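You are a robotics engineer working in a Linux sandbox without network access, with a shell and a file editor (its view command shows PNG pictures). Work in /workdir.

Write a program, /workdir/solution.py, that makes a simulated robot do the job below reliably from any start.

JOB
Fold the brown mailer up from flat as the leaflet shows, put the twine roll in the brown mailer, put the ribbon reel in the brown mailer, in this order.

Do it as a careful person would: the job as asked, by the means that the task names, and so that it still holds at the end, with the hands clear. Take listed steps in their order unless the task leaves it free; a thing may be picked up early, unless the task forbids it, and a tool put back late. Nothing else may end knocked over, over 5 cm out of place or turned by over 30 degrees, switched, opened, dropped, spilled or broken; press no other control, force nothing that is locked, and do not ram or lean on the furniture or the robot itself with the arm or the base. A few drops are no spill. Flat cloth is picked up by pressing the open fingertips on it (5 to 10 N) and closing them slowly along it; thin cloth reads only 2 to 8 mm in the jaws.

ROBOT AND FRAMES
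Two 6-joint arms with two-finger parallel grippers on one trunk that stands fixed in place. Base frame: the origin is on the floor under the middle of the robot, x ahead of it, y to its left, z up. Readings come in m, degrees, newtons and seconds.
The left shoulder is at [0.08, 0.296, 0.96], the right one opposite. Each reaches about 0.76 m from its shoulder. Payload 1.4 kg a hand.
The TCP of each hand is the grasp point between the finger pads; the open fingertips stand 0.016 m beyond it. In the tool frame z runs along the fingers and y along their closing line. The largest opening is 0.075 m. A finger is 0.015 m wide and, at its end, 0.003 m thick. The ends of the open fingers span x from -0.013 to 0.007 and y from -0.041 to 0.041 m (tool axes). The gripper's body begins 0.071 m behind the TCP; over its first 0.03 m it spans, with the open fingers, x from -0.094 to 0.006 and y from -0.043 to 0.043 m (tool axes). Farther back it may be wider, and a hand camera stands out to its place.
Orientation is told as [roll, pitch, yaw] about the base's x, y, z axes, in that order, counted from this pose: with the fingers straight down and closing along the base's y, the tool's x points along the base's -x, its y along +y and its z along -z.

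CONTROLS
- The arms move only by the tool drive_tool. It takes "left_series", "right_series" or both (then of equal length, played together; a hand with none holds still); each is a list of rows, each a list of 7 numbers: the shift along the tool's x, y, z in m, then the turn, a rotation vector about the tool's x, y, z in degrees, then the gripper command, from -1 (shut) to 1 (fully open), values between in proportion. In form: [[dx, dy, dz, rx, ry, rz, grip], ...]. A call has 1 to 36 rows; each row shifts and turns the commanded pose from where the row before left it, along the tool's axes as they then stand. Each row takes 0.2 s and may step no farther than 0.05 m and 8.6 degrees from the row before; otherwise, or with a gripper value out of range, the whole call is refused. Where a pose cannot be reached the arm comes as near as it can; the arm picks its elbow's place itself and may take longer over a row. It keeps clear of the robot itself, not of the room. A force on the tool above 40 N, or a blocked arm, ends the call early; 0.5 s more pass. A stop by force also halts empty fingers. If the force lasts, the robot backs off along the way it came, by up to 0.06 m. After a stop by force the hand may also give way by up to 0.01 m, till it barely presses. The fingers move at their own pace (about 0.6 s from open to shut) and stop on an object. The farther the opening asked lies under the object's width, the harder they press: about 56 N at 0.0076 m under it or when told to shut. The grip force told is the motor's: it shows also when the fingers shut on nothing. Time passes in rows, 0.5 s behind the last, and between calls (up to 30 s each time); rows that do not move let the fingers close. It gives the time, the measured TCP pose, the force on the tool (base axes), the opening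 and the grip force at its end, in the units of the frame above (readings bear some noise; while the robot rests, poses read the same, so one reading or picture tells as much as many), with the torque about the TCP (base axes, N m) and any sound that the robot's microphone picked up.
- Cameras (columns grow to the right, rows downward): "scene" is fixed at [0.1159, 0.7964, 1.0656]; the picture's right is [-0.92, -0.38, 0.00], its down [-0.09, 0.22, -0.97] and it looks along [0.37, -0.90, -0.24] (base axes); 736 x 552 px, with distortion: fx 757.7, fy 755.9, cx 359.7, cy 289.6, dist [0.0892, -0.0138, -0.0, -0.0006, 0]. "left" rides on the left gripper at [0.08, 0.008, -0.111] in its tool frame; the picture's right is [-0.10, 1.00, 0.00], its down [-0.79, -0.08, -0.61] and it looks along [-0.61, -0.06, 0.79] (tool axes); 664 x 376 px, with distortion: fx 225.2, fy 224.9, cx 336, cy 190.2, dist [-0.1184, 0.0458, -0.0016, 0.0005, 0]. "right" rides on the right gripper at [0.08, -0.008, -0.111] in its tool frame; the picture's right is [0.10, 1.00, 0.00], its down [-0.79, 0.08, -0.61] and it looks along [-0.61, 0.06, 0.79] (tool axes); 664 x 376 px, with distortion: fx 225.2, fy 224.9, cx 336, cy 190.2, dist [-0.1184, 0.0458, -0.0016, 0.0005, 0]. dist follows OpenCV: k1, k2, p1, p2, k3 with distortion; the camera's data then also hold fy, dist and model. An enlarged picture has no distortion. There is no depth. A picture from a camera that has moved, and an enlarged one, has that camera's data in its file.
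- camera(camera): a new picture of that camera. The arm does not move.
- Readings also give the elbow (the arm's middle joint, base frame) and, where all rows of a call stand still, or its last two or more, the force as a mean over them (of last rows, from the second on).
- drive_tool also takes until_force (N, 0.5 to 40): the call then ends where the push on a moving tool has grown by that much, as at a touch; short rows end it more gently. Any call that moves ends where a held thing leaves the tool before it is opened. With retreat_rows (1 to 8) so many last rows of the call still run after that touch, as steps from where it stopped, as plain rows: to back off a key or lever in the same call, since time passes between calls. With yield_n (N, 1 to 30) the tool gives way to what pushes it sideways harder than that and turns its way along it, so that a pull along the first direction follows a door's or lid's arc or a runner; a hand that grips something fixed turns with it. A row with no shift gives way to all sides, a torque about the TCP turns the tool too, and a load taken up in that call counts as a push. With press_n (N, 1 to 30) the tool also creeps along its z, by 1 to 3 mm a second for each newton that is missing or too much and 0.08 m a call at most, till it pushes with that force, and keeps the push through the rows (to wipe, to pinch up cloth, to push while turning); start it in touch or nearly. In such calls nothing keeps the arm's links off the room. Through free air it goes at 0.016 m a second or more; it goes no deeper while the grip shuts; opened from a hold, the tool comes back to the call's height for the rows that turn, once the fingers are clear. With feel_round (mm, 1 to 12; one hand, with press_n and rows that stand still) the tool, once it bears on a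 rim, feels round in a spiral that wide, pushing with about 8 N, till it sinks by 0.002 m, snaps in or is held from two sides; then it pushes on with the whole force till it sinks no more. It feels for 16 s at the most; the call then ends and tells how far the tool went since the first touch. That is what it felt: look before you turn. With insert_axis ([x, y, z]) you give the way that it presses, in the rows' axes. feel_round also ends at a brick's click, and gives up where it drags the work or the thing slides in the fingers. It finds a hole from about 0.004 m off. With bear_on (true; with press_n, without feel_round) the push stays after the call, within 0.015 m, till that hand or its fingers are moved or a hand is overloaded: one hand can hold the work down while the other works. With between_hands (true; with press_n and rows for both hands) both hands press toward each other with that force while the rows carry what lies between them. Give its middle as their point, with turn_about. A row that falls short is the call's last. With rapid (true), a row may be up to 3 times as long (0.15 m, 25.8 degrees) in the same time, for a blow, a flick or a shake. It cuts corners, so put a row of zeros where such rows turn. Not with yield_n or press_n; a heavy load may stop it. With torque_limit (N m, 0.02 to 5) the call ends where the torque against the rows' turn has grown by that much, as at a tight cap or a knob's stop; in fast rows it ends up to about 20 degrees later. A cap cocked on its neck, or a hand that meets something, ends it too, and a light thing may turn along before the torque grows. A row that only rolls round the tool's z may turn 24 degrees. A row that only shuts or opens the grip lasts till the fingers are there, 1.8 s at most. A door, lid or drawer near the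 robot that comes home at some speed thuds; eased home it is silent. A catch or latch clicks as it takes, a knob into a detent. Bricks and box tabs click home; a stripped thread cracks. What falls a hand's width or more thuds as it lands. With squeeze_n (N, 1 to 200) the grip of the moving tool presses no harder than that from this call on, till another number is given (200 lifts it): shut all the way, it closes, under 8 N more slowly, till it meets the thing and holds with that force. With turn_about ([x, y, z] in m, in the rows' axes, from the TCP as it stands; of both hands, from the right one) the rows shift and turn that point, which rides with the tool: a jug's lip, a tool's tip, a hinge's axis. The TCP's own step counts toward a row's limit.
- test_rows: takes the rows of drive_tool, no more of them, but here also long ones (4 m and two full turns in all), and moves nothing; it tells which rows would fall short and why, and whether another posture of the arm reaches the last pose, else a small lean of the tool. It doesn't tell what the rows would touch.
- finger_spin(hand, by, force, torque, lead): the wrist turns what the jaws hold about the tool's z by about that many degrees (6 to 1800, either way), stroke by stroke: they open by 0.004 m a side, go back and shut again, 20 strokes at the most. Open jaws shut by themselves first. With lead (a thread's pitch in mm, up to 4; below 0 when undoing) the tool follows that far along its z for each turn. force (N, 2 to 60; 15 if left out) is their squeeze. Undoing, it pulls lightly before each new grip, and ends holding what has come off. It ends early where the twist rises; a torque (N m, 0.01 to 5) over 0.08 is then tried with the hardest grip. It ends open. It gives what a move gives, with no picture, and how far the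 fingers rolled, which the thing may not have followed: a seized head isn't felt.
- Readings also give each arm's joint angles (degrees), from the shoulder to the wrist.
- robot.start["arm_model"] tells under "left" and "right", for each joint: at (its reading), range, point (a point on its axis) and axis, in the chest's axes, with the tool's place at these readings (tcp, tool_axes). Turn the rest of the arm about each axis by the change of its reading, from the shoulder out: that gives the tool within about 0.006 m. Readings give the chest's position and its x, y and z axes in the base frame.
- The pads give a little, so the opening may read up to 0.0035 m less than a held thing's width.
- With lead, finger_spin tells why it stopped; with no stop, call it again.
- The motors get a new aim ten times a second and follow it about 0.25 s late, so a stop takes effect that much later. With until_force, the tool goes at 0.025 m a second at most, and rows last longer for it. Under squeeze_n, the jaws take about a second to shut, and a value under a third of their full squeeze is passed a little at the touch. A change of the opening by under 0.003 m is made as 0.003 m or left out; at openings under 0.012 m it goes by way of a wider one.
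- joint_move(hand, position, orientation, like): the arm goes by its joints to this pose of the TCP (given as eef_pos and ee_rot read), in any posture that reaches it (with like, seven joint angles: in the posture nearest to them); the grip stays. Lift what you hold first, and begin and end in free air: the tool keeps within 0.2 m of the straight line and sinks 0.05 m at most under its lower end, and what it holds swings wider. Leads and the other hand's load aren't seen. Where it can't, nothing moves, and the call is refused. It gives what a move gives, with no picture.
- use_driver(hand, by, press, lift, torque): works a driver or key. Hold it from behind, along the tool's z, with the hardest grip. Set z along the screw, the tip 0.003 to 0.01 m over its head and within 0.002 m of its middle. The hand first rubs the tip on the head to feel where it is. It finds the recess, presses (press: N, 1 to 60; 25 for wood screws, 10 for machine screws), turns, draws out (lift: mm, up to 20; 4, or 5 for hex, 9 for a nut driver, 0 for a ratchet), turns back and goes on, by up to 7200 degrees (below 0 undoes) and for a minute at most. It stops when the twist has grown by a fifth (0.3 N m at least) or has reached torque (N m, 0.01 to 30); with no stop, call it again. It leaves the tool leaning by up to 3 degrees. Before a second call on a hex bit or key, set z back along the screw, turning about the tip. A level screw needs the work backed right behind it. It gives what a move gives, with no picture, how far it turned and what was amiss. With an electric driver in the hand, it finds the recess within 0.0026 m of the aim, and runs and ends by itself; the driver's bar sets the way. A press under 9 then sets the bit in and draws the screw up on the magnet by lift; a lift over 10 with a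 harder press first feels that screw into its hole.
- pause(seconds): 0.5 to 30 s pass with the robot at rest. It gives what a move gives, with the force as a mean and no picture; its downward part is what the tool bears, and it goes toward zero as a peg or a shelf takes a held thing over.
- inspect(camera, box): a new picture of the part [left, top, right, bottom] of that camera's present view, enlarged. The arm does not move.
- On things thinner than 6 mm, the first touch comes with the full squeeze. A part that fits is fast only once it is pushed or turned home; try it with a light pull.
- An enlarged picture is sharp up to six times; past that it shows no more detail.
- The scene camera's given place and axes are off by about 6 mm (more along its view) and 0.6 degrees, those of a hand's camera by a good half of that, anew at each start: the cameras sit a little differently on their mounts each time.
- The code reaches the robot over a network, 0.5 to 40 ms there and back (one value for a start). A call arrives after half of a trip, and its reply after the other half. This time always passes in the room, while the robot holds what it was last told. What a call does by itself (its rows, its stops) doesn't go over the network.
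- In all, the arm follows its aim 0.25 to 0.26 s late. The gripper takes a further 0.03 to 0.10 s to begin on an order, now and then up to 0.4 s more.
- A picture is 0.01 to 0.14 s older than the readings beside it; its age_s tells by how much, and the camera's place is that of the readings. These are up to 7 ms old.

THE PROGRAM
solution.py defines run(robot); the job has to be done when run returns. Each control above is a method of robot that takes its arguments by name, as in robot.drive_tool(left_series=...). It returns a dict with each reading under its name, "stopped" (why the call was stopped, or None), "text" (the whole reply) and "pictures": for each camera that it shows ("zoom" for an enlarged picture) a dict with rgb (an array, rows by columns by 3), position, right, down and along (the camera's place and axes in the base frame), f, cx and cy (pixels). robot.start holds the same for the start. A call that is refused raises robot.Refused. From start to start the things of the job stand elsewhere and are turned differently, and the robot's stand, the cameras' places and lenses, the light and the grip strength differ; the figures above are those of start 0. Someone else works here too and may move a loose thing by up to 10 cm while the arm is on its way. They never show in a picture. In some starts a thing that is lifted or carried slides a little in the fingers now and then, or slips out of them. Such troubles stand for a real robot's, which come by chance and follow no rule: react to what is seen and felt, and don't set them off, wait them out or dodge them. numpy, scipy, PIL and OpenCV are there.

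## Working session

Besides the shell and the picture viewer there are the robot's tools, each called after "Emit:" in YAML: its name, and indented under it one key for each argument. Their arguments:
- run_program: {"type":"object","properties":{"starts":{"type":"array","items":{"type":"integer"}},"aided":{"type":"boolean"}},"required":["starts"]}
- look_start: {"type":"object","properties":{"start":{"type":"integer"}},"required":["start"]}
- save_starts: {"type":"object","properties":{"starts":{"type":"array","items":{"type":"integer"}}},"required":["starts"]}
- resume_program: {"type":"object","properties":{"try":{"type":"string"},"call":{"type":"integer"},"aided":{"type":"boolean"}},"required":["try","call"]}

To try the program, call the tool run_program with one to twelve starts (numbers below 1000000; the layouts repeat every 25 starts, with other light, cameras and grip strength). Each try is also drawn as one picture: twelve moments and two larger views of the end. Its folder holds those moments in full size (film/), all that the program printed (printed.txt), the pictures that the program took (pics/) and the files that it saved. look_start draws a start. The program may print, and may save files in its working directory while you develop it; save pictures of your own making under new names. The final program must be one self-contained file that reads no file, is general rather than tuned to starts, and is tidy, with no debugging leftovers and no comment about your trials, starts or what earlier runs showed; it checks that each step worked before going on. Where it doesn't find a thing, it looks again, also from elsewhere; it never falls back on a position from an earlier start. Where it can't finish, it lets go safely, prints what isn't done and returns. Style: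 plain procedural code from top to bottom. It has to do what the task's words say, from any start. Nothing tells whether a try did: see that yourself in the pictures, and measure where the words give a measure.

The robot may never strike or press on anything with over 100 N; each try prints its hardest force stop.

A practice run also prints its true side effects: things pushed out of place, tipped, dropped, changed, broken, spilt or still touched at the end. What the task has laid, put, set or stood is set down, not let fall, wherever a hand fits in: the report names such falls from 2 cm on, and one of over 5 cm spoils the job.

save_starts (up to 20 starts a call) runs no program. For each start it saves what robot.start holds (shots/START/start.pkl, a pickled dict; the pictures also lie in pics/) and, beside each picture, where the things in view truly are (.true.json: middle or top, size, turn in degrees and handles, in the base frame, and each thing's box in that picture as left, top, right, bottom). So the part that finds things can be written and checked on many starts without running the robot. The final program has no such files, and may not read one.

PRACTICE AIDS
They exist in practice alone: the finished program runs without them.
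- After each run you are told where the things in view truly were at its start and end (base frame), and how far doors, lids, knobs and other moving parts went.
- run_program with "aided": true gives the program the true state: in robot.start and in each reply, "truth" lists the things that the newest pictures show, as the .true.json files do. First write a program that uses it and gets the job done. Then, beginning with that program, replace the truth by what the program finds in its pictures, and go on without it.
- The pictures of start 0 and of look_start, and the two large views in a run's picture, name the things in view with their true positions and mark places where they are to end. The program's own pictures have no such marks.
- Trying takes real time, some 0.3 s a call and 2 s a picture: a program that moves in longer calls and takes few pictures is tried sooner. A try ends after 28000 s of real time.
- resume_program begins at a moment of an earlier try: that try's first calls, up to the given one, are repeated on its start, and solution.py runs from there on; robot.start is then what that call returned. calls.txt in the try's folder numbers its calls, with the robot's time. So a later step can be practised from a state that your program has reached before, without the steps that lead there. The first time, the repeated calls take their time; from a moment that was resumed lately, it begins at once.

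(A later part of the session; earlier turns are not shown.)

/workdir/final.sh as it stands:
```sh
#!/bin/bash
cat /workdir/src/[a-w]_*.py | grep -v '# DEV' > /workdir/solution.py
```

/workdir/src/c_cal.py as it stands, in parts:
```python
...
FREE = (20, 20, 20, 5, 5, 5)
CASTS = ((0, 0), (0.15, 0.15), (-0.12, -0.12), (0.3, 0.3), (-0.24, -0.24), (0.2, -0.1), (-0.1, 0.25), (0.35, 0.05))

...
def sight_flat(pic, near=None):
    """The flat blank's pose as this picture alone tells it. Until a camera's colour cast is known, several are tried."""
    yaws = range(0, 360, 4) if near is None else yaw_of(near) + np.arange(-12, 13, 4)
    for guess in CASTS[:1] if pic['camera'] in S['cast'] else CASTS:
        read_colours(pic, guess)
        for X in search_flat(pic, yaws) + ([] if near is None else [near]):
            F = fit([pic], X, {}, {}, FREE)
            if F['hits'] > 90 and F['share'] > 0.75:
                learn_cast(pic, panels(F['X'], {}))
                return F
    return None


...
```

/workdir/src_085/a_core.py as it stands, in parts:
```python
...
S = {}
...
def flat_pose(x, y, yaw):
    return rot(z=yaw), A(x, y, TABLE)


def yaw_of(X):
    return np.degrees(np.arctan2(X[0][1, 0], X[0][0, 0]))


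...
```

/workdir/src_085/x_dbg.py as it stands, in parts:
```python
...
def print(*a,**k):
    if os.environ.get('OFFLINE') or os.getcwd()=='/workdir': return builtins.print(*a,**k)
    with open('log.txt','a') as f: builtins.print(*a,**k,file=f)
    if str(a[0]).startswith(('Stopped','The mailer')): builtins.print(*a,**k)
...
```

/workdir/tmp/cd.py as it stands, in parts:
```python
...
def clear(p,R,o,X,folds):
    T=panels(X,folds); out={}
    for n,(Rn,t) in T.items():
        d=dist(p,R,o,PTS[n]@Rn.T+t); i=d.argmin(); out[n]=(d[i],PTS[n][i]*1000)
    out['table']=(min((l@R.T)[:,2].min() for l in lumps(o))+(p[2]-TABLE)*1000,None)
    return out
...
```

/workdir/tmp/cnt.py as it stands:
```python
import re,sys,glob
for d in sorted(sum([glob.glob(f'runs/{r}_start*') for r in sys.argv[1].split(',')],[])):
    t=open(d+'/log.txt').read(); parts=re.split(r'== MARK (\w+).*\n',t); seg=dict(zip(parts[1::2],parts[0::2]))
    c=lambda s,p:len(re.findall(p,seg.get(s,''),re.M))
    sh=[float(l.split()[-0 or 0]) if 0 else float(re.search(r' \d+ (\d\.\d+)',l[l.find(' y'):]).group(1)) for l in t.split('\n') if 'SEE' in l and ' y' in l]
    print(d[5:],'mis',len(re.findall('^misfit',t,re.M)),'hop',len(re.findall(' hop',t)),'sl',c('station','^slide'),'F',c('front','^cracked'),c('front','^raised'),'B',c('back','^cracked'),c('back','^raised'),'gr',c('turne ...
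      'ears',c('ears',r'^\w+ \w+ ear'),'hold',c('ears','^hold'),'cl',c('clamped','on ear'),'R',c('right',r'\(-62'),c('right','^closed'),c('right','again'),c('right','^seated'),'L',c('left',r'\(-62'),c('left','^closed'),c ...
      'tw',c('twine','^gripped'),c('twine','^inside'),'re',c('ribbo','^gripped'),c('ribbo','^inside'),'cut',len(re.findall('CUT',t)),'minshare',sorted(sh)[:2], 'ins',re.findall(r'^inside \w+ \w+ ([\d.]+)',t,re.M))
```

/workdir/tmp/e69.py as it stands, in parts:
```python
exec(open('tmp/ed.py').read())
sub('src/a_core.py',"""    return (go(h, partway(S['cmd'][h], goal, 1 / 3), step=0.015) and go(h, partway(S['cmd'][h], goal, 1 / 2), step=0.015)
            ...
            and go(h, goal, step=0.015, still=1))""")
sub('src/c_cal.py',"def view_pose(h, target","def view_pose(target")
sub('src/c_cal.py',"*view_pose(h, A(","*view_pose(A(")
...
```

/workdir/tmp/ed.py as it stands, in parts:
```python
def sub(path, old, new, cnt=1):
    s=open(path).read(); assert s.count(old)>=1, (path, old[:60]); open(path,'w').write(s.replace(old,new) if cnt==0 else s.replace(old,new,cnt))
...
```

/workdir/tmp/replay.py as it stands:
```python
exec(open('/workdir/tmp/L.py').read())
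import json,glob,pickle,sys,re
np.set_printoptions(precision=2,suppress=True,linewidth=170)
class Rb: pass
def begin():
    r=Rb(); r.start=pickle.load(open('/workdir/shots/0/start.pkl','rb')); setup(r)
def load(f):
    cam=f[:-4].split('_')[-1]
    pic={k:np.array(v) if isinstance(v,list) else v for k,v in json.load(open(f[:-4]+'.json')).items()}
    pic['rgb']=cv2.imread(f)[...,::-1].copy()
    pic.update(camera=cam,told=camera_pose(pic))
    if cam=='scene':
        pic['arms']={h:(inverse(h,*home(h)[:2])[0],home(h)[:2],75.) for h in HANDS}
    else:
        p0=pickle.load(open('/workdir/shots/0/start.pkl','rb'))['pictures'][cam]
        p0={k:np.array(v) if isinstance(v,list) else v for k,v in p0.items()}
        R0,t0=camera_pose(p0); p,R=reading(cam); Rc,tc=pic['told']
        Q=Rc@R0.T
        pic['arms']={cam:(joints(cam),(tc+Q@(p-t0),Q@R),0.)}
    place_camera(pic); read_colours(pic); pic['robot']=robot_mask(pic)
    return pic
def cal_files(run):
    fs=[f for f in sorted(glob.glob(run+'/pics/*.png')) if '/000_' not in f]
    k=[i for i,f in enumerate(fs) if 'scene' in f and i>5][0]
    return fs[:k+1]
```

```bash
cd /workdir && python3 - <<'E'
exec(open('tmp/ed.py').read())
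sub('src/c_cal.py',"CASTS = ((0, 0), (0.15, 0.15), (-0.12, -0.12), (0.3, 0.3), (-0.24, -0.24), (0.2, -0.1), (-0.1, 0.25), (0.35, 0.05))","CASTS = ((0, 0), (0.15, 0.12), (-0.15, -0.12), (0.3, 0.24), (-0.3, -0.24))")
sub('src/c_cal.py','''"""The flat blank's pose as this picture alone tells it. Until a camera's colour cast is known, several are tried."""''','''"""The flat blank's pose as this picture alone tells it. Unless the camera's cast is known, several are tried."""''')
E
cat > tmp/t92.py <<'E'
exec(open('/workdir/tmp/replay.py').read())
import time
for run in ('runs/087_start500','runs/086_start511'):
    fs=cal_files(run); begin(); X=sight_flat(load(fs[0]))['X']; X=flat_pose(*X[1][:2],yaw_of(X))
    for f,near in ((fs[0],None),(fs[2],X),([f for f in fs if 'right' in f][0],X)):
        out=[]; base=None
        for c in ((0,0),(.1,.1),(.2,.15),(.3,.25),(.25,0),(0,.25),(-.1,-.1),(-.2,-.15),(-.3,-.25),(-.25,0),(0,-.25)):
            S['cast'].clear(); pic=load(f)
            pic['rgb']=np.clip(pic['rgb']*np.exp([c[0],0,-c[1]]),0,255).astype(np.uint8)
            t=time.time(); F=sight_flat(pic,near)
            k=np.array(S['cast'].get(pic['camera'],(9,9)))
            if base is None: base=k,F['X'][1]
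            out.append(f"{np.abs(k-base[0]-c).max():.2f}/{np.linalg.norm(F['X'][1]-base[1])*1000:.1f}mm/{time.time()-t:.0f}s" if F else 'FAIL')
        print(f[-13:],*out)
E
OMP_NUM_THREADS=1 python3 tmp/t92.py; ./mk.sh
```

```text
003_scene.png 0.00/0.0mm/0s 0.01/8.1mm/0s 0.01/3.8mm/1s 0.01/0.4mm/2s 0.01/2.6mm/1s 0.00/1.9mm/1s 0.01/9.6mm/0s 0.01/5.3mm/1s 0.01/0.7mm/3s 0.00/1.7mm/2s 0.01/3.7mm/2s
/008_left.png 0.00/0.0mm/0s 0.01/3.1mm/0s 0.01/1.6mm/0s 0.01/3.5mm/0s 0.01/0.8mm/0s 0.00/3.3mm/0s 0.01/2.3mm/0s 0.01/1.2mm/1s 0.01/0.2mm/1s 0.00/0.5mm/1s 0.01/0.8mm/1s
055_right.png 0.00/0.0mm/0s 0.01/2.6mm/0s 0.01/1.3mm/0s 0.01/0.1mm/1s 0.01/0.7mm/0s 0.00/0.4mm/0s 0.01/3.3mm/0s 0.01/1.4mm/1s 0.01/0.1mm/1s 0.00/4.0mm/0s 0.01/3.9mm/0s
003_scene.png 0.00/0.0mm/0s 0.01/6.6mm/0s 0.01/4.1mm/1s 0.01/0.3mm/3s 0.01/2.4mm/1s 0.00/1.9mm/1s 0.01/14.5mm/0s 0.01/6.0mm/1s 0.01/17.7mm/1s 0.00/17.1mm/0s 0.01/16.3mm/0s
/009_left.png 0.00/0.0mm/0s 0.01/2.0mm/0s 0.01/0.8mm/0s 0.01/0.1mm/1s 0.01/0.6mm/1s 0.00/0.5mm/0s 0.01/3.1mm/0s 0.01/1.4mm/1s 0.01/3.8mm/1s 0.00/3.7mm/0s 0.01/3.6mm/0s
052_right.png 0.00/0.0mm/0s 0.01/0.8mm/0s 0.01/0.8mm/0s 0.01/0.0mm/1s 0.01/0.1mm/0s 0.00/0.2mm/0s 0.01/2.9mm/0s 0.01/4.8mm/0s 0.01/4.0mm/1s 0.00/3.9mm/0s 0.01/3.8mm/0s
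```

Emit:
run_program:
  starts: [508]
  aided: true

```text
start 508: the program ran to its end; ended at 1130 s after 743 calls; force stops 1, the hardest at 40 N; side effects: none; picture: runs/088_start508/film.png
truly, at the start (base frame, m): brown mailer middle [0.399, -0.01, 0.741], turned 32.0 degrees; twine roll middle [0.41, 0.329, 0.759], turned 111.0 degrees; brown mailer inside top [0.396, -0.006, 0.743], turned 32.0 degrees; ribbon reel middle [0.377, -0.287, 0.75], turned -99.0 degrees; brown mailer right lid wing middle [0.399, 0.173, 0.741], turned to 0.0 degrees (shut 90.0, open 0.0); brown mailer lid middle [0.317, 0.122, 0.741], turned to -0.0 degrees (shut 90.0, open 0.0); brown mailer tuck flap middle [0.279, 0.184, 0.741], turned to -0.0 degrees (shut 90.0, open 0.0); brown mailer right back ear middle [0.45, 0.112, 0.741], turned to 0.0 degrees (shut 90.0, open 0.0); brown mailer back wall middle [0.357, 0.057, 0.741], turned to -0.0 degrees (shut 90.0, open 0.0); brown mailer left lid wing middle [0.235, 0.072, 0.741], turned to 0.0 degrees (shut 90.0, open 0.0); brown mailer right outer wall middle [0.496, 0.051, 0.741], turned to -0.0 degrees (shut 90.0, open 0.0); brown mailer right wall top middle [0.522, 0.066, 0.741], turned to -0.0 degrees (shut 90.0, open 0.0); brown mailer left back ear middle [0.267, -0.001, 0.741], turned to 0.0 degrees (shut 90.0, open 0.0); brown mailer right inner wall middle [0.546, 0.082, 0.741], turned to -0.0 degrees (shut 90.0, open 0.0); brown mailer left outer wall middle [0.301, -0.07, 0.741], turned to -0.0 degrees (shut 90.0, open 0.0); brown mailer right front ear middle [0.53, -0.019, 0.741], turned to -0.0 degrees (shut 90.0, open 0.0)
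truly, at the end (base frame, m): brown mailer middle [0.454, 0.016, 0.742], turned -92.0 degrees; twine roll middle [0.464, 0.052, 0.762], turned 108.0 degrees; brown mailer inside top [0.458, 0.016, 0.743], turned -92.0 degrees; ribbon reel middle [0.446, -0.009, 0.753], turned -101.0 degrees; brown mailer left lid wing middle [0.511, 0.11, 0.845], turned to 0.3 degrees (shut 90.0, open 0.0); brown mailer left wall top middle [0.457, 0.102, 0.794], turned to 95.0 degrees (shut 90.0, open 0.0); brown mailer right lid wing middle [0.503, -0.082, 0.845], turned to -0.7 degrees (shut 90.0, open 0.0); brown mailer left outer wall middle [0.457, 0.105, 0.768], turned to 89.5 degrees (shut 90.0, open 0.0); brown mailer left inner wall middle [0.457, 0.098, 0.768], turned to 84.2 degrees (shut 90.0, open 0.0); brown mailer right wall top middle [0.45, -0.069, 0.794], turned to 93.2 degrees (shut 90.0, open 0.0); wooden tray middle [0.465, 0.545, 0.754], turned -90.0 degrees; brown mailer right outer wall middle [0.45, -0.072, 0.768], turned to 89.5 degrees (shut 90.0, open 0.0); brown mailer right inner wall middle [0.45, -0.065, 0.768], turned to 86.0 degrees (shut 90.0, open 0.0); brown mailer right back ear middle [0.48, -0.07, 0.767], turned to 89.4 degrees (shut 90.0, open 0.0); brown mailer tuck flap middle [0.502, 0.015, 0.916], turned to 16.2 degrees (shut 90.0, open 0.0); brown mailer front wall middle [0.402, 0.019, 0.768], turned to 89.6 degrees (shut 90.0, open 0.0)
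truly, parts that move: brown mailer right lid wing turns from 90 (shut) to 0 (open) degrees: 0 at the start, -0.9 to 0.6 on the way, -0.7 at the end; brown mailer lid turns from 90 (shut) to 0 (open) degrees: -0 at the start, -10.3 to 11.8 on the way, -1 at the end; brown mailer tuck flap turns from 90 (shut) to 0 (open) degrees: -0 at the start, -0 to 23.1 on the way, 16.2 at the end; brown mailer right back ear turns from 90 (shut) to 0 (open) degrees: 0 at the start, 0 to 142.8 on the way, 89.4 at the end; brown mailer back wall turns from 90 (shut) to 0 (open) degrees: -0 at the start, -0.1 to 127.4 on the way, 89.5 at the end; brown mailer left lid wing turns from 90 (shut) to 0 (open) degrees: 0 at the start, 0 to 0.5 on the way, 0.3 at the end; brown mailer right outer wall turns from 90 (shut) to 0 (open) degrees: -0 at the start, -0.3 to 90.4 on the way, 89.5 at the end; brown mailer right wall top turns from 90 (shut) to 0 (open) degrees: -0 at the start, -0.3 to 98.1 on the way, 93.2 at the end
The mailer is folded, with the twine roll and the ribbon reel in it.
```

```bash
cd /workdir; python3 tmp/cnt.py 088; grep -E "misfit|^sight|  low|inside" runs/088_start508/log.txt | cut -c1-120; grep -B3 -A3 "^CUT" runs/088_start508/log.txt | cut -c1-170; cp -r src src_088; ./final.sh && python3 -m py_compile solution.py && cp solution.py final_089.py; awk 'length>120' solution.py | wc -l; grep -c DEV solution.py; diff final_086.py solution.py; md5sum solution.py
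```

```text
088_start508 mis 1 hop 2 sl 2 F 3 1 B 1 1 gr 2 aj 4 ears 4 hold 2 cl 1 R 1 1 0 1 L 1 1 1 1 tw 1 1 re 1 1 cut 1 minshare [0.79, 0.84] ins ['0.99', '1.0']
misfit [1.2 1.2 1.3 1.3] 23
sight twine roll 1.0 [402.   329.03] true[406, 328, 19] tilt0
  low 1.0 [400.62 329.14] true[406, 328, 19] tilt0
sight twine roll 1.0 [609.58 331.68] true[610, 329, 19] tilt0
  low | B6 lid6 tuck22 |   l:[0,-163,24] f[-3,-4,-2]
sight ribbon reel 1.0 [ 364.12 -289.97] true[367, -287, 10] tilt0
  low 1.0 [ 362.53 -289.24] true[367, -287, 10] tilt0
sight ribbon reel 1.0 [ 608.49 -286.19] true[609, -282, 10] tilt0
sight twine roll 1.0 [607.42 332.16] true[610, 329, 19] tilt0
  low 0.97 [606.81 330.45] true[610, 329, 19] tilt0
inside twine roll 0.99
sight ribbon reel 0.99 [ 606.59 -287.37] true[609, -282, 10] tilt0
  low 0.99 [ 604.81 -287.09] true[609, -282, 10] tilt0
inside ribbon reel 1.0
cracked 65.8 |  | M[2,1,0] y-0 t0 
  SEE7 right [403, 12] 4 d[-2,-1,0] y0.4 208 1.0 F9
  press |  | M[2,1,-1] y-0 t0  r:[-55,14,-2] f[1,1,22]
CUT stopped in row 7 (right hand): the force on the tool passed its limit  []
  top 66.0 51.6 | F19 | M[4,3,0] y-0 t0  r:[-58,5,7] f[3,3,0]
cracked 66.0 |  | M[3,6,0] y-1 t0 
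  SEE8 right [404, 16] 3 d[-2,-2,-1] y0.6 208 0.98 F19
0
0
448c448
< def read_colours(pic):
---
> def read_colours(pic, guess=(0, 0)):
450c450
<     L, cast = np.log(image + 3), np.float32(S['cast'].get(pic['camera'], (0, 0)))
---
>     L, cast = np.log(image + 3), np.float32(S['cast'].get(pic['camera'], guess))
597a598
>         read_colours(pic)
605a607
> CASTS = ((0, 0), (0.15, 0.12), (-0.15, -0.12), (0.3, 0.24), (-0.3, -0.24))
617c619
<     """The flat blank's pose as this picture alone tells it."""
---
>     """The flat blank's pose as this picture alone tells it. Unless the camera's cast is known, several are tried."""
619,623c621,627
<     for X in search_flat(pic, yaws) + ([] if near is None else [near]):
<         F = fit([pic], X, {}, {}, FREE)
<         if F['hits'] > 90 and F['share'] > 0.75:
<             learn_cast(pic, panels(F['X'], {}))
<             return F
---
>     for guess in CASTS[:1] if pic['camera'] in S['cast'] else CASTS:
>         read_colours(pic, guess)
>         for X in search_flat(pic, yaws) + ([] if near is None else [near]):
>             F = fit([pic], X, {}, {}, FREE)
>             if F['hits'] > 90 and F['share'] > 0.75:
>                 learn_cast(pic, panels(F['X'], {}))
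>                 return F
713636a5042231e0f7df7ca6b1289a9a  solution.py
```

Emit:
run_program:
  starts: [601,603,605,607,609,611,613,615,617,619,621,624]

```text
start 601: the program ran to its end; ended at 1139 s after 748 calls; force stops 0; side effects: none; picture: runs/089_start601/film.png
truly, at the start (base frame, m): brown mailer middle [0.451, -0.003, 0.741], turned -104.0 degrees; twine roll middle [0.454, 0.301, 0.759], turned -32.0 degrees; brown mailer inside top [0.455, -0.004, 0.743], turned -104.0 degrees; ribbon reel middle [0.453, -0.247, 0.75], turned -46.0 degrees; brown mailer right inner wall middle [0.408, -0.171, 0.741], turned to -0.0 degrees (shut 90.0, open 0.0); brown mailer right wall top middle [0.415, -0.143, 0.741], turned to -0.0 degrees (shut 90.0, open 0.0); brown mailer right outer wall middle [0.422, -0.114, 0.741], turned to -0.0 degrees (shut 90.0, open 0.0); brown mailer right front ear middle [0.35, -0.087, 0.741], turned to -0.0 degrees (shut 90.0, open 0.0); brown mailer right back ear middle [0.498, -0.125, 0.741], turned to 0.0 degrees (shut 90.0, open 0.0); brown mailer front wall middle [0.375, 0.017, 0.741], turned to 0.0 degrees (shut 90.0, open 0.0); brown mailer right lid wing middle [0.577, -0.134, 0.741], turned to 0.0 degrees (shut 90.0, open 0.0); brown mailer back wall middle [0.526, -0.022, 0.741], turned to -0.0 degrees (shut 90.0, open 0.0); wooden tray middle [0.465, 0.595, 0.754], turned -90.0 degrees; brown mailer lid middle [0.6, -0.041, 0.741], turned to -0.0 degrees (shut 90.0, open 0.0); brown mailer left front ear middle [0.403, 0.12, 0.741], turned to -0.0 degrees (shut 90.0, open 0.0); brown mailer left outer wall middle [0.479, 0.109, 0.741], turned to -0.0 degrees (shut 90.0, open 0.0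)
truly, at the end (base frame, m): brown mailer middle [0.464, 0.018, 0.742], turned -89.0 degrees; twine roll middle [0.476, 0.054, 0.762], turned -33.0 degrees; brown mailer inside top [0.468, 0.018, 0.743], turned -89.0 degrees; ribbon reel middle [0.46, -0.008, 0.753], turned -46.0 degrees; brown mailer left lid wing middle [0.516, 0.115, 0.845], turned to 0.4 degrees (shut 90.0, open 0.0); brown mailer left wall top middle [0.463, 0.104, 0.794], turned to 95.0 degrees (shut 90.0, open 0.0); brown mailer left outer wall middle [0.463, 0.107, 0.768], turned to 89.5 degrees (shut 90.0, open 0.0); brown mailer left inner wall middle [0.463, 0.1, 0.768], turned to 84.2 degrees (shut 90.0, open 0.0); brown mailer right lid wing middle [0.518, -0.077, 0.845], turned to 0.3 degrees (shut 90.0, open 0.0); brown mailer right wall top middle [0.465, -0.067, 0.794], turned to 92.9 degrees (shut 90.0, open 0.0); brown mailer right outer wall middle [0.465, -0.07, 0.768], turned to 89.5 degrees (shut 90.0, open 0.0); brown mailer right inner wall middle [0.465, -0.063, 0.768], turned to 86.3 degrees (shut 90.0, open 0.0); brown mailer tuck flap middle [0.513, 0.019, 0.917], turned to 13.4 degrees (shut 90.0, open 0.0); wooden tray middle [0.465, 0.595, 0.754], turned -90.0 degrees; brown mailer front wall middle [0.412, 0.018, 0.768], turned to 89.3 degrees (shut 90.0, open 0.0); brown mailer lid middle [0.517, 0.019, 0.844], turned to -0.1 degrees (shut 90.0, open 0.0)
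truly, parts that move: brown mailer right inner wall turns from 90 (shut) to 0 (open) degrees: -0 at the start, -0.3 to 109.7 on the way, 86.3 at the end; brown mailer right wall top turns from 90 (shut) to 0 (open) degrees: -0 at the start, -0.1 to 98.6 on the way, 92.9 at the end; brown mailer right outer wall turns from 90 (shut) to 0 (open) degrees: -0 at the start, -0.3 to 90.4 on the way, 89.5 at the end; brown mailer right front ear turns from 90 (shut) to 0 (open) degrees: -0 at the start, -24.4 to 151.4 on the way, 89.4 at the end; brown mailer right back ear turns from 90 (shut) to 0 (open) degrees: 0 at the start, 0 to 148.2 on the way, 89.4 at the end; brown mailer front wall turns from 90 (shut) to 0 (open) degrees: 0 at the start, 0 to 145 on the way, 89.3 at the end; brown mailer right lid wing turns from 90 (shut) to 0 (open) degrees: 0 at the start, 0 to 0.5 on the way, 0.3 at the end; brown mailer back wall turns from 90 (shut) to 0 (open) degrees: -0 at the start, -0.2 to 128.9 on the way, 89.3 at the end
The mailer is folded, with the twine roll and the ribbon reel in it.

start 603: the program ran to its end; ended at 1165 s after 755 calls; force stops 0; side effects: none; picture: runs/089_start603/film.png
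truly, at the start (base frame, m): brown mailer middle [0.489, -0.023, 0.741], turned -95.0 degrees; twine roll middle [0.485, 0.248, 0.759], turned -127.0 degrees; brown mailer inside top [0.493, -0.024, 0.743], turned -95.0 degrees; ribbon reel middle [0.378, -0.278, 0.75], turned 155.0 degrees; brown mailer right front ear middle [0.403, -0.123, 0.741], turned to -0.0 degrees (shut 90.0, open 0.0); brown mailer left front ear middle [0.423, 0.09, 0.741], turned to -0.0 degrees (shut 90.0, open 0.0); brown mailer left inner wall middle [0.505, 0.15, 0.741], turned to -0.0 degrees (shut 90.0, open 0.0); brown mailer left wall top middle [0.502, 0.121, 0.741], turned to -0.0 degrees (shut 90.0, open 0.0); brown mailer front wall middle [0.412, -0.016, 0.741], turned to 0.0 degrees (shut 90.0, open 0.0); brown mailer left outer wall middle [0.5, 0.091, 0.741], turned to -0.0 degrees (shut 90.0, open 0.0); brown mailer right outer wall middle [0.479, -0.138, 0.741], turned to -0.0 degrees (shut 90.0, open 0.0); brown mailer right wall top middle [0.476, -0.168, 0.741], turned to -0.0 degrees (shut 90.0, open 0.0); brown mailer right inner wall middle [0.473, -0.197, 0.741], turned to -0.0 degrees (shut 90.0, open 0.0); brown mailer left back ear middle [0.575, 0.076, 0.741], turned to 0.0 degrees (shut 90.0, open 0.0); brown mailer right back ear middle [0.556, -0.137, 0.741], turned to 0.0 degrees (shut 90.0, open 0.0); brown mailer back wall middle [0.567, -0.031, 0.741], turned to -0.0 degrees (shut 90.0, open 0.0)
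truly, at the end (base frame, m): brown mailer middle [0.464, -0.021, 0.742], turned -95.0 degrees; twine roll middle [0.478, 0.016, 0.762], turned -132.0 degrees; brown mailer inside top [0.468, -0.022, 0.743], turned -95.0 degrees; ribbon reel middle [0.457, -0.047, 0.753], turned 150.0 degrees; brown mailer right lid wing middle [0.508, -0.121, 0.845], turned to 0.1 degrees (shut 90.0, open 0.0); brown mailer right wall top middle [0.458, -0.106, 0.794], turned to 93.3 degrees (shut 90.0, open 0.0); brown mailer right outer wall middle [0.457, -0.11, 0.768], turned to 89.5 degrees (shut 90.0, open 0.0); brown mailer right inner wall middle [0.458, -0.102, 0.768], turned to 85.9 degrees (shut 90.0, open 0.0); wooden tray middle [0.515, 0.495, 0.754], turned -90.0 degrees; brown mailer right back ear middle [0.487, -0.109, 0.767], turned to 89.4 degrees (shut 90.0, open 0.0); brown mailer left lid wing middle [0.524, 0.07, 0.845], turned to 0.2 degrees (shut 90.0, open 0.0); brown mailer left wall top middle [0.471, 0.064, 0.794], turned to 95.0 degrees (shut 90.0, open 0.0); brown mailer tuck flap middle [0.511, -0.025, 0.917], turned to 13.6 degrees (shut 90.0, open 0.0); brown mailer left outer wall middle [0.472, 0.067, 0.768], turned to 89.5 degrees (shut 90.0, open 0.0); brown mailer left inner wall middle [0.471, 0.06, 0.768], turned to 84.2 degrees (shut 90.0, open 0.0); brown mailer lid middle [0.516, -0.026, 0.844], turned to -0.1 degrees (shut 90.0, open 0.0)
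truly, parts that move: brown mailer right front ear turns from 90 (shut) to 0 (open) degrees: -0 at the start, -34 to 156.6 on the way, 89.4 at the end; brown mailer left front ear turns from 90 (shut) to 0 (open) degrees: -0 at the start, -34 to 155.1 on the way, 89.4 at the end; brown mailer left inner wall turns from 90 (shut) to 0 (open) degrees: -0 at the start, -0.8 to 107.3 on the way, 84.2 at the end; brown mailer left wall top turns from 90 (shut) to 0 (open) degrees: -0 at the start, -0 to 98.6 on the way, 95 at the end; brown mailer front wall turns from 90 (shut) to 0 (open) degrees: 0 at the start, 0 to 148.2 on the way, 89.6 at the end; brown mailer left outer wall turns from 90 (shut) to 0 (open) degrees: -0 at the start, -0.3 to 90.5 on the way, 89.5 at the end; brown mailer right outer wall turns from 90 (shut) to 0 (open) degrees: -0 at the start, -0.2 to 90.4 on the way, 89.5 at the end; brown mailer right wall top turns from 90 (shut) to 0 (open) degrees: -0 at the start, -0 to 98.2 on the way, 93.3 at the end
The mailer is folded, with the twine roll and the ribbon reel in it.

start 605: the program ran to its end; ended at 1167 s after 765 calls; force stops 0; side effects: none; picture: runs/089_start605/film.png
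truly, at the start (base frame, m): brown mailer middle [0.379, -0.084, 0.741], turned -137.0 degrees; twine roll middle [0.454, 0.185, 0.759], turned -13.0 degrees; brown mailer inside top [0.382, -0.087, 0.743], turned -137.0 degrees; ribbon reel middle [0.385, -0.376, 0.75], turned 34.0 degrees; brown mailer right back ear middle [0.353, -0.213, 0.741], turned to 0.0 degrees (shut 90.0, open 0.0); brown mailer right wall top middle [0.273, -0.183, 0.741], turned to -0.0 degrees (shut 90.0, open 0.0); brown mailer right inner wall middle [0.252, -0.203, 0.741], turned to 0.0 degrees (shut 90.0, open 0.0); brown mailer right outer wall middle [0.295, -0.163, 0.741], turned to -0.0 degrees (shut 90.0, open 0.0); brown mailer right lid wing middle [0.415, -0.263, 0.741], turned to 0.0 degrees (shut 90.0, open 0.0); wooden tray middle [0.415, 0.445, 0.754], turned -90.0 degrees; brown mailer back wall middle [0.432, -0.141, 0.741], turned to -0.0 degrees (shut 90.0, open 0.0); brown mailer right front ear middle [0.248, -0.102, 0.741], turned to -0.0 degrees (shut 90.0, open 0.0); brown mailer lid middle [0.485, -0.196, 0.741], turned to -0.0 degrees (shut 90.0, open 0.0); brown mailer front wall middle [0.326, -0.027, 0.741], turned to 0.0 degrees (shut 90.0, open 0.0); brown mailer tuck flap middle [0.534, -0.249, 0.741], turned to -0.0 degrees (shut 90.0, open 0.0); brown mailer left back ear middle [0.509, -0.066, 0.741], turned to 0.0 degrees (shut 90.0, open 0.0)
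truly, at the end (base frame, m): brown mailer middle [0.461, -0.007, 0.742], turned -91.0 degrees; twine roll middle [0.468, 0.028, 0.762], turned -13.0 degrees; brown mailer inside top [0.465, -0.007, 0.743], turned -91.0 degrees; ribbon reel middle [0.454, -0.034, 0.753], turned 31.0 degrees; wooden tray middle [0.415, 0.445, 0.754], turned -90.0 degrees; brown mailer right lid wing middle [0.511, -0.104, 0.845], turned to 0.2 degrees (shut 90.0, open 0.0); brown mailer right wall top middle [0.459, -0.092, 0.794], turned to 93.6 degrees (shut 90.0, open 0.0); brown mailer left lid wing middle [0.515, 0.088, 0.845], turned to 0.3 degrees (shut 90.0, open 0.0); brown mailer right outer wall middle [0.459, -0.096, 0.768], turned to 89.5 degrees (shut 90.0, open 0.0); brown mailer left wall top middle [0.463, 0.078, 0.794], turned to 95.0 degrees (shut 90.0, open 0.0); brown mailer right inner wall middle [0.459, -0.089, 0.768], turned to 85.6 degrees (shut 90.0, open 0.0); brown mailer left outer wall middle [0.463, 0.081, 0.768], turned to 89.5 degrees (shut 90.0, open 0.0); brown mailer left inner wall middle [0.463, 0.074, 0.768], turned to 84.2 degrees (shut 90.0, open 0.0); brown mailer tuck flap middle [0.509, -0.008, 0.917], turned to 12.4 degrees (shut 90.0, open 0.0); brown mailer front wall middle [0.409, -0.006, 0.768], turned to 89.5 degrees (shut 90.0, open 0.0); brown mailer lid middle [0.513, -0.008, 0.844], turned to -0.0 degrees (shut 90.0, open 0.0)
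truly, parts that move: brown mailer right back ear turns from 90 (shut) to 0 (open) degrees: 0 at the start, 0 to 143.5 on the way, 89.4 at the end; brown mailer right wall top turns from 90 (shut) to 0 (open) degrees: -0 at the start, -0.1 to 98.3 on the way, 93.6 at the end; brown mailer right inner wall turns from 90 (shut) to 0 (open) degrees: 0 at the start, -0.7 to 110.3 on the way, 85.6 at the end; brown mailer right outer wall turns from 90 (shut) to 0 (open) degrees: -0 at the start, -0.3 to 90.4 on the way, 89.5 at the end; brown mailer right lid wing turns from 90 (shut) to 0 (open) degrees: 0 at the start, 0 to 0.3 on the way, 0.2 at the end; brown mailer back wall turns from 90 (shut) to 0 (open) degrees: -0 at the start, -0.1 to 126.7 on the way, 89.5 at the end; brown mailer right front ear turns from 90 (shut) to 0 (open) degrees: -0 at the start, -22.5 to 155.8 on the way, 89.4 at the end; brown mailer lid turns from 90 (shut) to 0 (open) degrees: -0 at the start, -12.2 to 11.6 on the way, -0 at the end
The mailer is folded, with the twine roll and the ribbon reel in it.

start 607: the program ran to its end; ended at 1201 s after 774 calls; force stops 0; side effects: none; picture: runs/089_start607/film.png
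truly, at the start (base frame, m): brown mailer middle [0.471, -0.063, 0.741], turned -99.0 degrees; twine roll middle [0.587, 0.18, 0.759], turned -6.0 degrees; brown mailer inside top [0.475, -0.064, 0.743], turned -99.0 degrees; ribbon reel middle [0.513, -0.317, 0.75], turned -73.0 degrees; wooden tray middle [0.565, 0.495, 0.754], turned -90.0 degrees; brown mailer right inner wall middle [0.444, -0.235, 0.741], turned to -0.0 degrees (shut 90.0, open 0.0); brown mailer right wall top middle [0.449, -0.207, 0.741], turned to -0.0 degrees (shut 90.0, open 0.0); brown mailer right front ear middle [0.379, -0.158, 0.741], turned to -0.0 degrees (shut 90.0, open 0.0); brown mailer right outer wall middle [0.453, -0.177, 0.741], turned to -0.0 degrees (shut 90.0, open 0.0)
truly, at the end (base frame, m): brown mailer middle [0.477, -0.028, 0.741], turned -90.0 degrees; twine roll middle [0.487, 0.006, 0.762], turned -7.0 degrees; brown mailer inside top [0.481, -0.028, 0.743], turned -90.0 degrees; ribbon reel middle [0.469, -0.055, 0.753], turned -72.0 degrees; brown mailer right lid wing middle [0.53, -0.124, 0.845], turned to 0.2 degrees (shut 90.0, open 0.0); brown mailer right wall top middle [0.477, -0.113, 0.794], turned to 93.2 degrees (shut 90.0, open 0.0); brown mailer right outer wall middle [0.477, -0.116, 0.768], turned to 89.5 degrees (shut 90.0, open 0.0); brown mailer right inner wall middle [0.477, -0.109, 0.768], turned to 86.0 degrees (shut 90.0, open 0.0); brown mailer left lid wing middle [0.53, 0.068, 0.845], turned to -0.8 degrees (shut 90.0, open 0.0); brown mailer left wall top middle [0.477, 0.057, 0.794], turned to 94.9 degrees (shut 90.0, open 0.0); brown mailer tuck flap middle [0.524, -0.028, 0.916], turned to 16.7 degrees (shut 90.0, open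 0.0); brown mailer left outer wall middle [0.477, 0.061, 0.768], turned to 89.5 degrees (shut 90.0, open 0.0); wooden tray middle [0.565, 0.495, 0.754], turned -90.0 degrees; brown mailer left inner wall middle [0.477, 0.054, 0.768], turned to 84.3 degrees (shut 90.0, open 0.0); brown mailer front wall middle [0.426, -0.028, 0.768], turned to 89.4 degrees (shut 90.0, open 0.0); brown mailer left back ear middle [0.507, 0.057, 0.767], turned to 89.4 degrees (shut 90.0, open 0.0)
truly, parts that move: brown mailer right inner wall turns from 90 (shut) to 0 (open) degrees: -0 at the start, -0.1 to 109.8 on the way, 86 at the end; brown mailer right wall top turns from 90 (shut) to 0 (open) degrees: -0 at the start, -0.4 to 98 on the way, 93.2 at the end; brown mailer right front ear turns from 90 (shut) to 0 (open) degrees: -0 at the start, -27.4 to 154 on the way, 89.4 at the end; brown mailer right outer wall turns from 90 (shut) to 0 (open) degrees: -0 at the start, -0.2 to 90.4 on the way, 89.5 at the end; brown mailer left inner wall turns from 90 (shut) to 0 (open) degrees: -0 at the start, -0.1 to 110.7 on the way, 84.3 at the end; brown mailer left front ear turns from 90 (shut) to 0 (open) degrees: -0 at the start, -27.4 to 154.3 on the way, 89.4 at the end; brown mailer left wall top turns from 90 (shut) to 0 (open) degrees: -0 at the start, -0.1 to 99.4 on the way, 94.9 at the end; brown mailer left outer wall turns from 90 (shut) to 0 (open) degrees: -0 at the start, -0.3 to 90.5 on the way, 89.5 at the end
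The mailer is folded, with the twine roll and the ribbon reel in it.

start 609: the program ran to its end; ended at 1062 s after 693 calls; force stops 0; side effects: none; picture: runs/089_start609/film.png
truly, at the start (base frame, m): brown mailer middle [0.409, 0.027, 0.741], turned -8.0 degrees; twine roll middle [0.496, 0.342, 0.759], turned -33.0 degrees; brown mailer inside top [0.409, 0.031, 0.743], turned -8.0 degrees; ribbon reel middle [0.649, -0.198, 0.75], turned -120.0 degrees; wooden tray middle [0.465, 0.595, 0.754], turned -90.0 degrees; brown mailer tuck flap middle [0.441, 0.252, 0.741], turned to -0.0 degrees (shut 90.0, open 0.0); brown mailer left lid wing middle [0.335, 0.194, 0.741], turned to 0.0 degrees (shut 90.0, open 0.0); brown mailer lid middle [0.43, 0.18, 0.741], turned to -0.0 degrees (shut 90.0, open 0.0)
truly, at the end (base frame, m): brown mailer middle [0.454, 0.015, 0.742], turned -89.0 degrees; twine roll middle [0.459, 0.052, 0.762], turned -33.0 degrees; brown mailer inside top [0.458, 0.015, 0.743], turned -89.0 degrees; ribbon reel middle [0.448, -0.013, 0.753], turned -121.0 degrees; brown mailer left lid wing middle [0.504, 0.112, 0.845], turned to 0.1 degrees (shut 90.0, open 0.0); brown mailer left wall top middle [0.452, 0.1, 0.794], turned to 95.0 degrees (shut 90.0, open 0.0); brown mailer left outer wall middle [0.452, 0.103, 0.768], turned to 89.5 degrees (shut 90.0, open 0.0); brown mailer right lid wing middle [0.508, -0.08, 0.845], turned to -0.2 degrees (shut 90.0, open 0.0); brown mailer left inner wall middle [0.452, 0.096, 0.768], turned to 84.2 degrees (shut 90.0, open 0.0); brown mailer right wall top middle [0.455, -0.071, 0.794], turned to 93.7 degrees (shut 90.0, open 0.0); brown mailer right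 outer wall middle [0.456, -0.074, 0.768], turned to 89.5 degrees (shut 90.0, open 0.0); brown mailer right inner wall middle [0.455, -0.067, 0.768], turned to 85.5 degrees (shut 90.0, open 0.0); brown mailer tuck flap middle [0.501, 0.016, 0.916], turned to 15.5 degrees (shut 90.0, open 0.0); wooden tray middle [0.465, 0.595, 0.754], turned -90.0 degrees; brown mailer lid middle [0.506, 0.016, 0.844], turned to -0.1 degrees (shut 90.0, open 0.0); brown mailer front wall middle [0.402, 0.013, 0.768], turned to 89.4 degrees (shut 90.0, open 0.0)
truly, parts that move: brown mailer tuck flap turns from 90 (shut) to 0 (open) degrees: -0 at the start, -0 to 23.5 on the way, 15.5 at the end; brown mailer left lid wing turns from 90 (shut) to 0 (open) degrees: 0 at the start, 0 to 0.3 on the way, 0.1 at the end; brown mailer lid turns from 90 (shut) to 0 (open) degrees: -0 at the start, -13.9 to 11.5 on the way, -0.1 at the end; brown mailer left back ear turns from 90 (shut) to 0 (open) degrees: 0 at the start, 0 to 146.6 on the way, 89.4 at the end; brown mailer back wall turns from 90 (shut) to 0 (open) degrees: -0 at the start, -0.1 to 129.3 on the way, 89.4 at the end; brown mailer right lid wing turns from 90 (shut) to 0 (open) degrees: 0 at the start, -0.3 to 0.3 on the way, -0.2 at the end; brown mailer left outer wall turns from 90 (shut) to 0 (open) degrees: -0 at the start, -0.3 to 90.5 on the way, 89.5 at the end; brown mailer left wall top turns from 90 (shut) to 0 (open) degrees: -0 at the start, -0 to 99.3 on the way, 95 at the end
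The mailer is folded, with the twine roll and the ribbon reel in it.

start 611: the program ran to its end; ended at 1170 s after 766 calls; force stops 0; side effects: none; picture: runs/089_start611/film.png
truly, at the start (base frame, m): brown mailer middle [0.358, -0.084, 0.741], turned -109.0 degrees; twine roll middle [0.346, 0.263, 0.759], turned -31.0 degrees; brown mailer inside top [0.362, -0.085, 0.743], turned -109.0 degrees; ribbon reel middle [0.344, -0.329, 0.75], turned -43.0 degrees; brown mailer right front ear middle [0.251, -0.161, 0.741], turned to -0.0 degrees (shut 90.0, open 0.0); brown mailer right outer wall middle [0.321, -0.193, 0.741], turned to -0.0 degrees (shut 90.0, open 0.0); brown mailer right wall top middle [0.311, -0.221, 0.741], turned to -0.0 degrees (shut 90.0, open 0.0); brown mailer right inner wall middle [0.302, -0.248, 0.741], turned to -0.0 degrees (shut 90.0, open 0.0); brown mailer left front ear middle [0.32, 0.042, 0.741], turned to -0.0 degrees (shut 90.0, open 0.0); brown mailer right back ear middle [0.396, -0.21, 0.741], turned to 0.0 degrees (shut 90.0, open 0.0); brown mailer front wall middle [0.284, -0.059, 0.741], turned to 0.0 degrees (shut 90.0, open 0.0); brown mailer left outer wall middle [0.395, 0.025, 0.741], turned to -0.0 degrees (shut 90.0, open 0.0); brown mailer left wall top middle [0.404, 0.053, 0.741], turned to -0.0 degrees (shut 90.0, open 0.0); brown mailer left inner wall middle [0.414, 0.081, 0.741], turned to -0.0 degrees (shut 90.0, open 0.0); brown mailer back wall middle [0.432, -0.109, 0.741], turned to -0.0 degrees (shut 90.0, open 0.0); brown mailer right lid wing middle [0.474, -0.225, 0.741], turned to 0.0 degrees (shut 90.0, open 0.0)
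truly, at the end (base frame, m): brown mailer middle [0.457, -0.017, 0.742], turned -98.0 degrees; twine roll middle [0.473, 0.017, 0.762], turned -41.0 degrees; brown mailer inside top [0.461, -0.017, 0.743], turned -98.0 degrees; ribbon reel middle [0.446, -0.041, 0.753], turned -53.0 degrees; wooden tray middle [0.415, 0.495, 0.754], turned -90.0 degrees; brown mailer right lid wing middle [0.496, -0.119, 0.845], turned to 0.1 degrees (shut 90.0, open 0.0); brown mailer right wall top middle [0.445, -0.101, 0.794], turned to 93.5 degrees (shut 90.0, open 0.0); brown mailer right outer wall middle [0.445, -0.105, 0.768], turned to 89.5 degrees (shut 90.0, open 0.0); brown mailer right inner wall middle [0.446, -0.097, 0.768], turned to 85.8 degrees (shut 90.0, open 0.0); brown mailer right back ear middle [0.475, -0.105, 0.767], turned to 89.4 degrees (shut 90.0, open 0.0); brown mailer left lid wing middle [0.522, 0.071, 0.845], turned to -0.9 degrees (shut 90.0, open 0.0); brown mailer left wall top middle [0.469, 0.068, 0.794], turned to 95.0 degrees (shut 90.0, open 0.0); brown mailer left outer wall middle [0.469, 0.071, 0.768], turned to 89.5 degrees (shut 90.0, open 0.0); brown mailer tuck flap middle [0.504, -0.023, 0.916], turned to 14.0 degrees (shut 90.0, open 0.0); brown mailer left inner wall middle [0.468, 0.064, 0.768], turned to 84.2 degrees (shut 90.0, open 0.0); brown mailer lid middle [0.509, -0.024, 0.844], turned to 0.1 degrees (shut 90.0, open 0.0)
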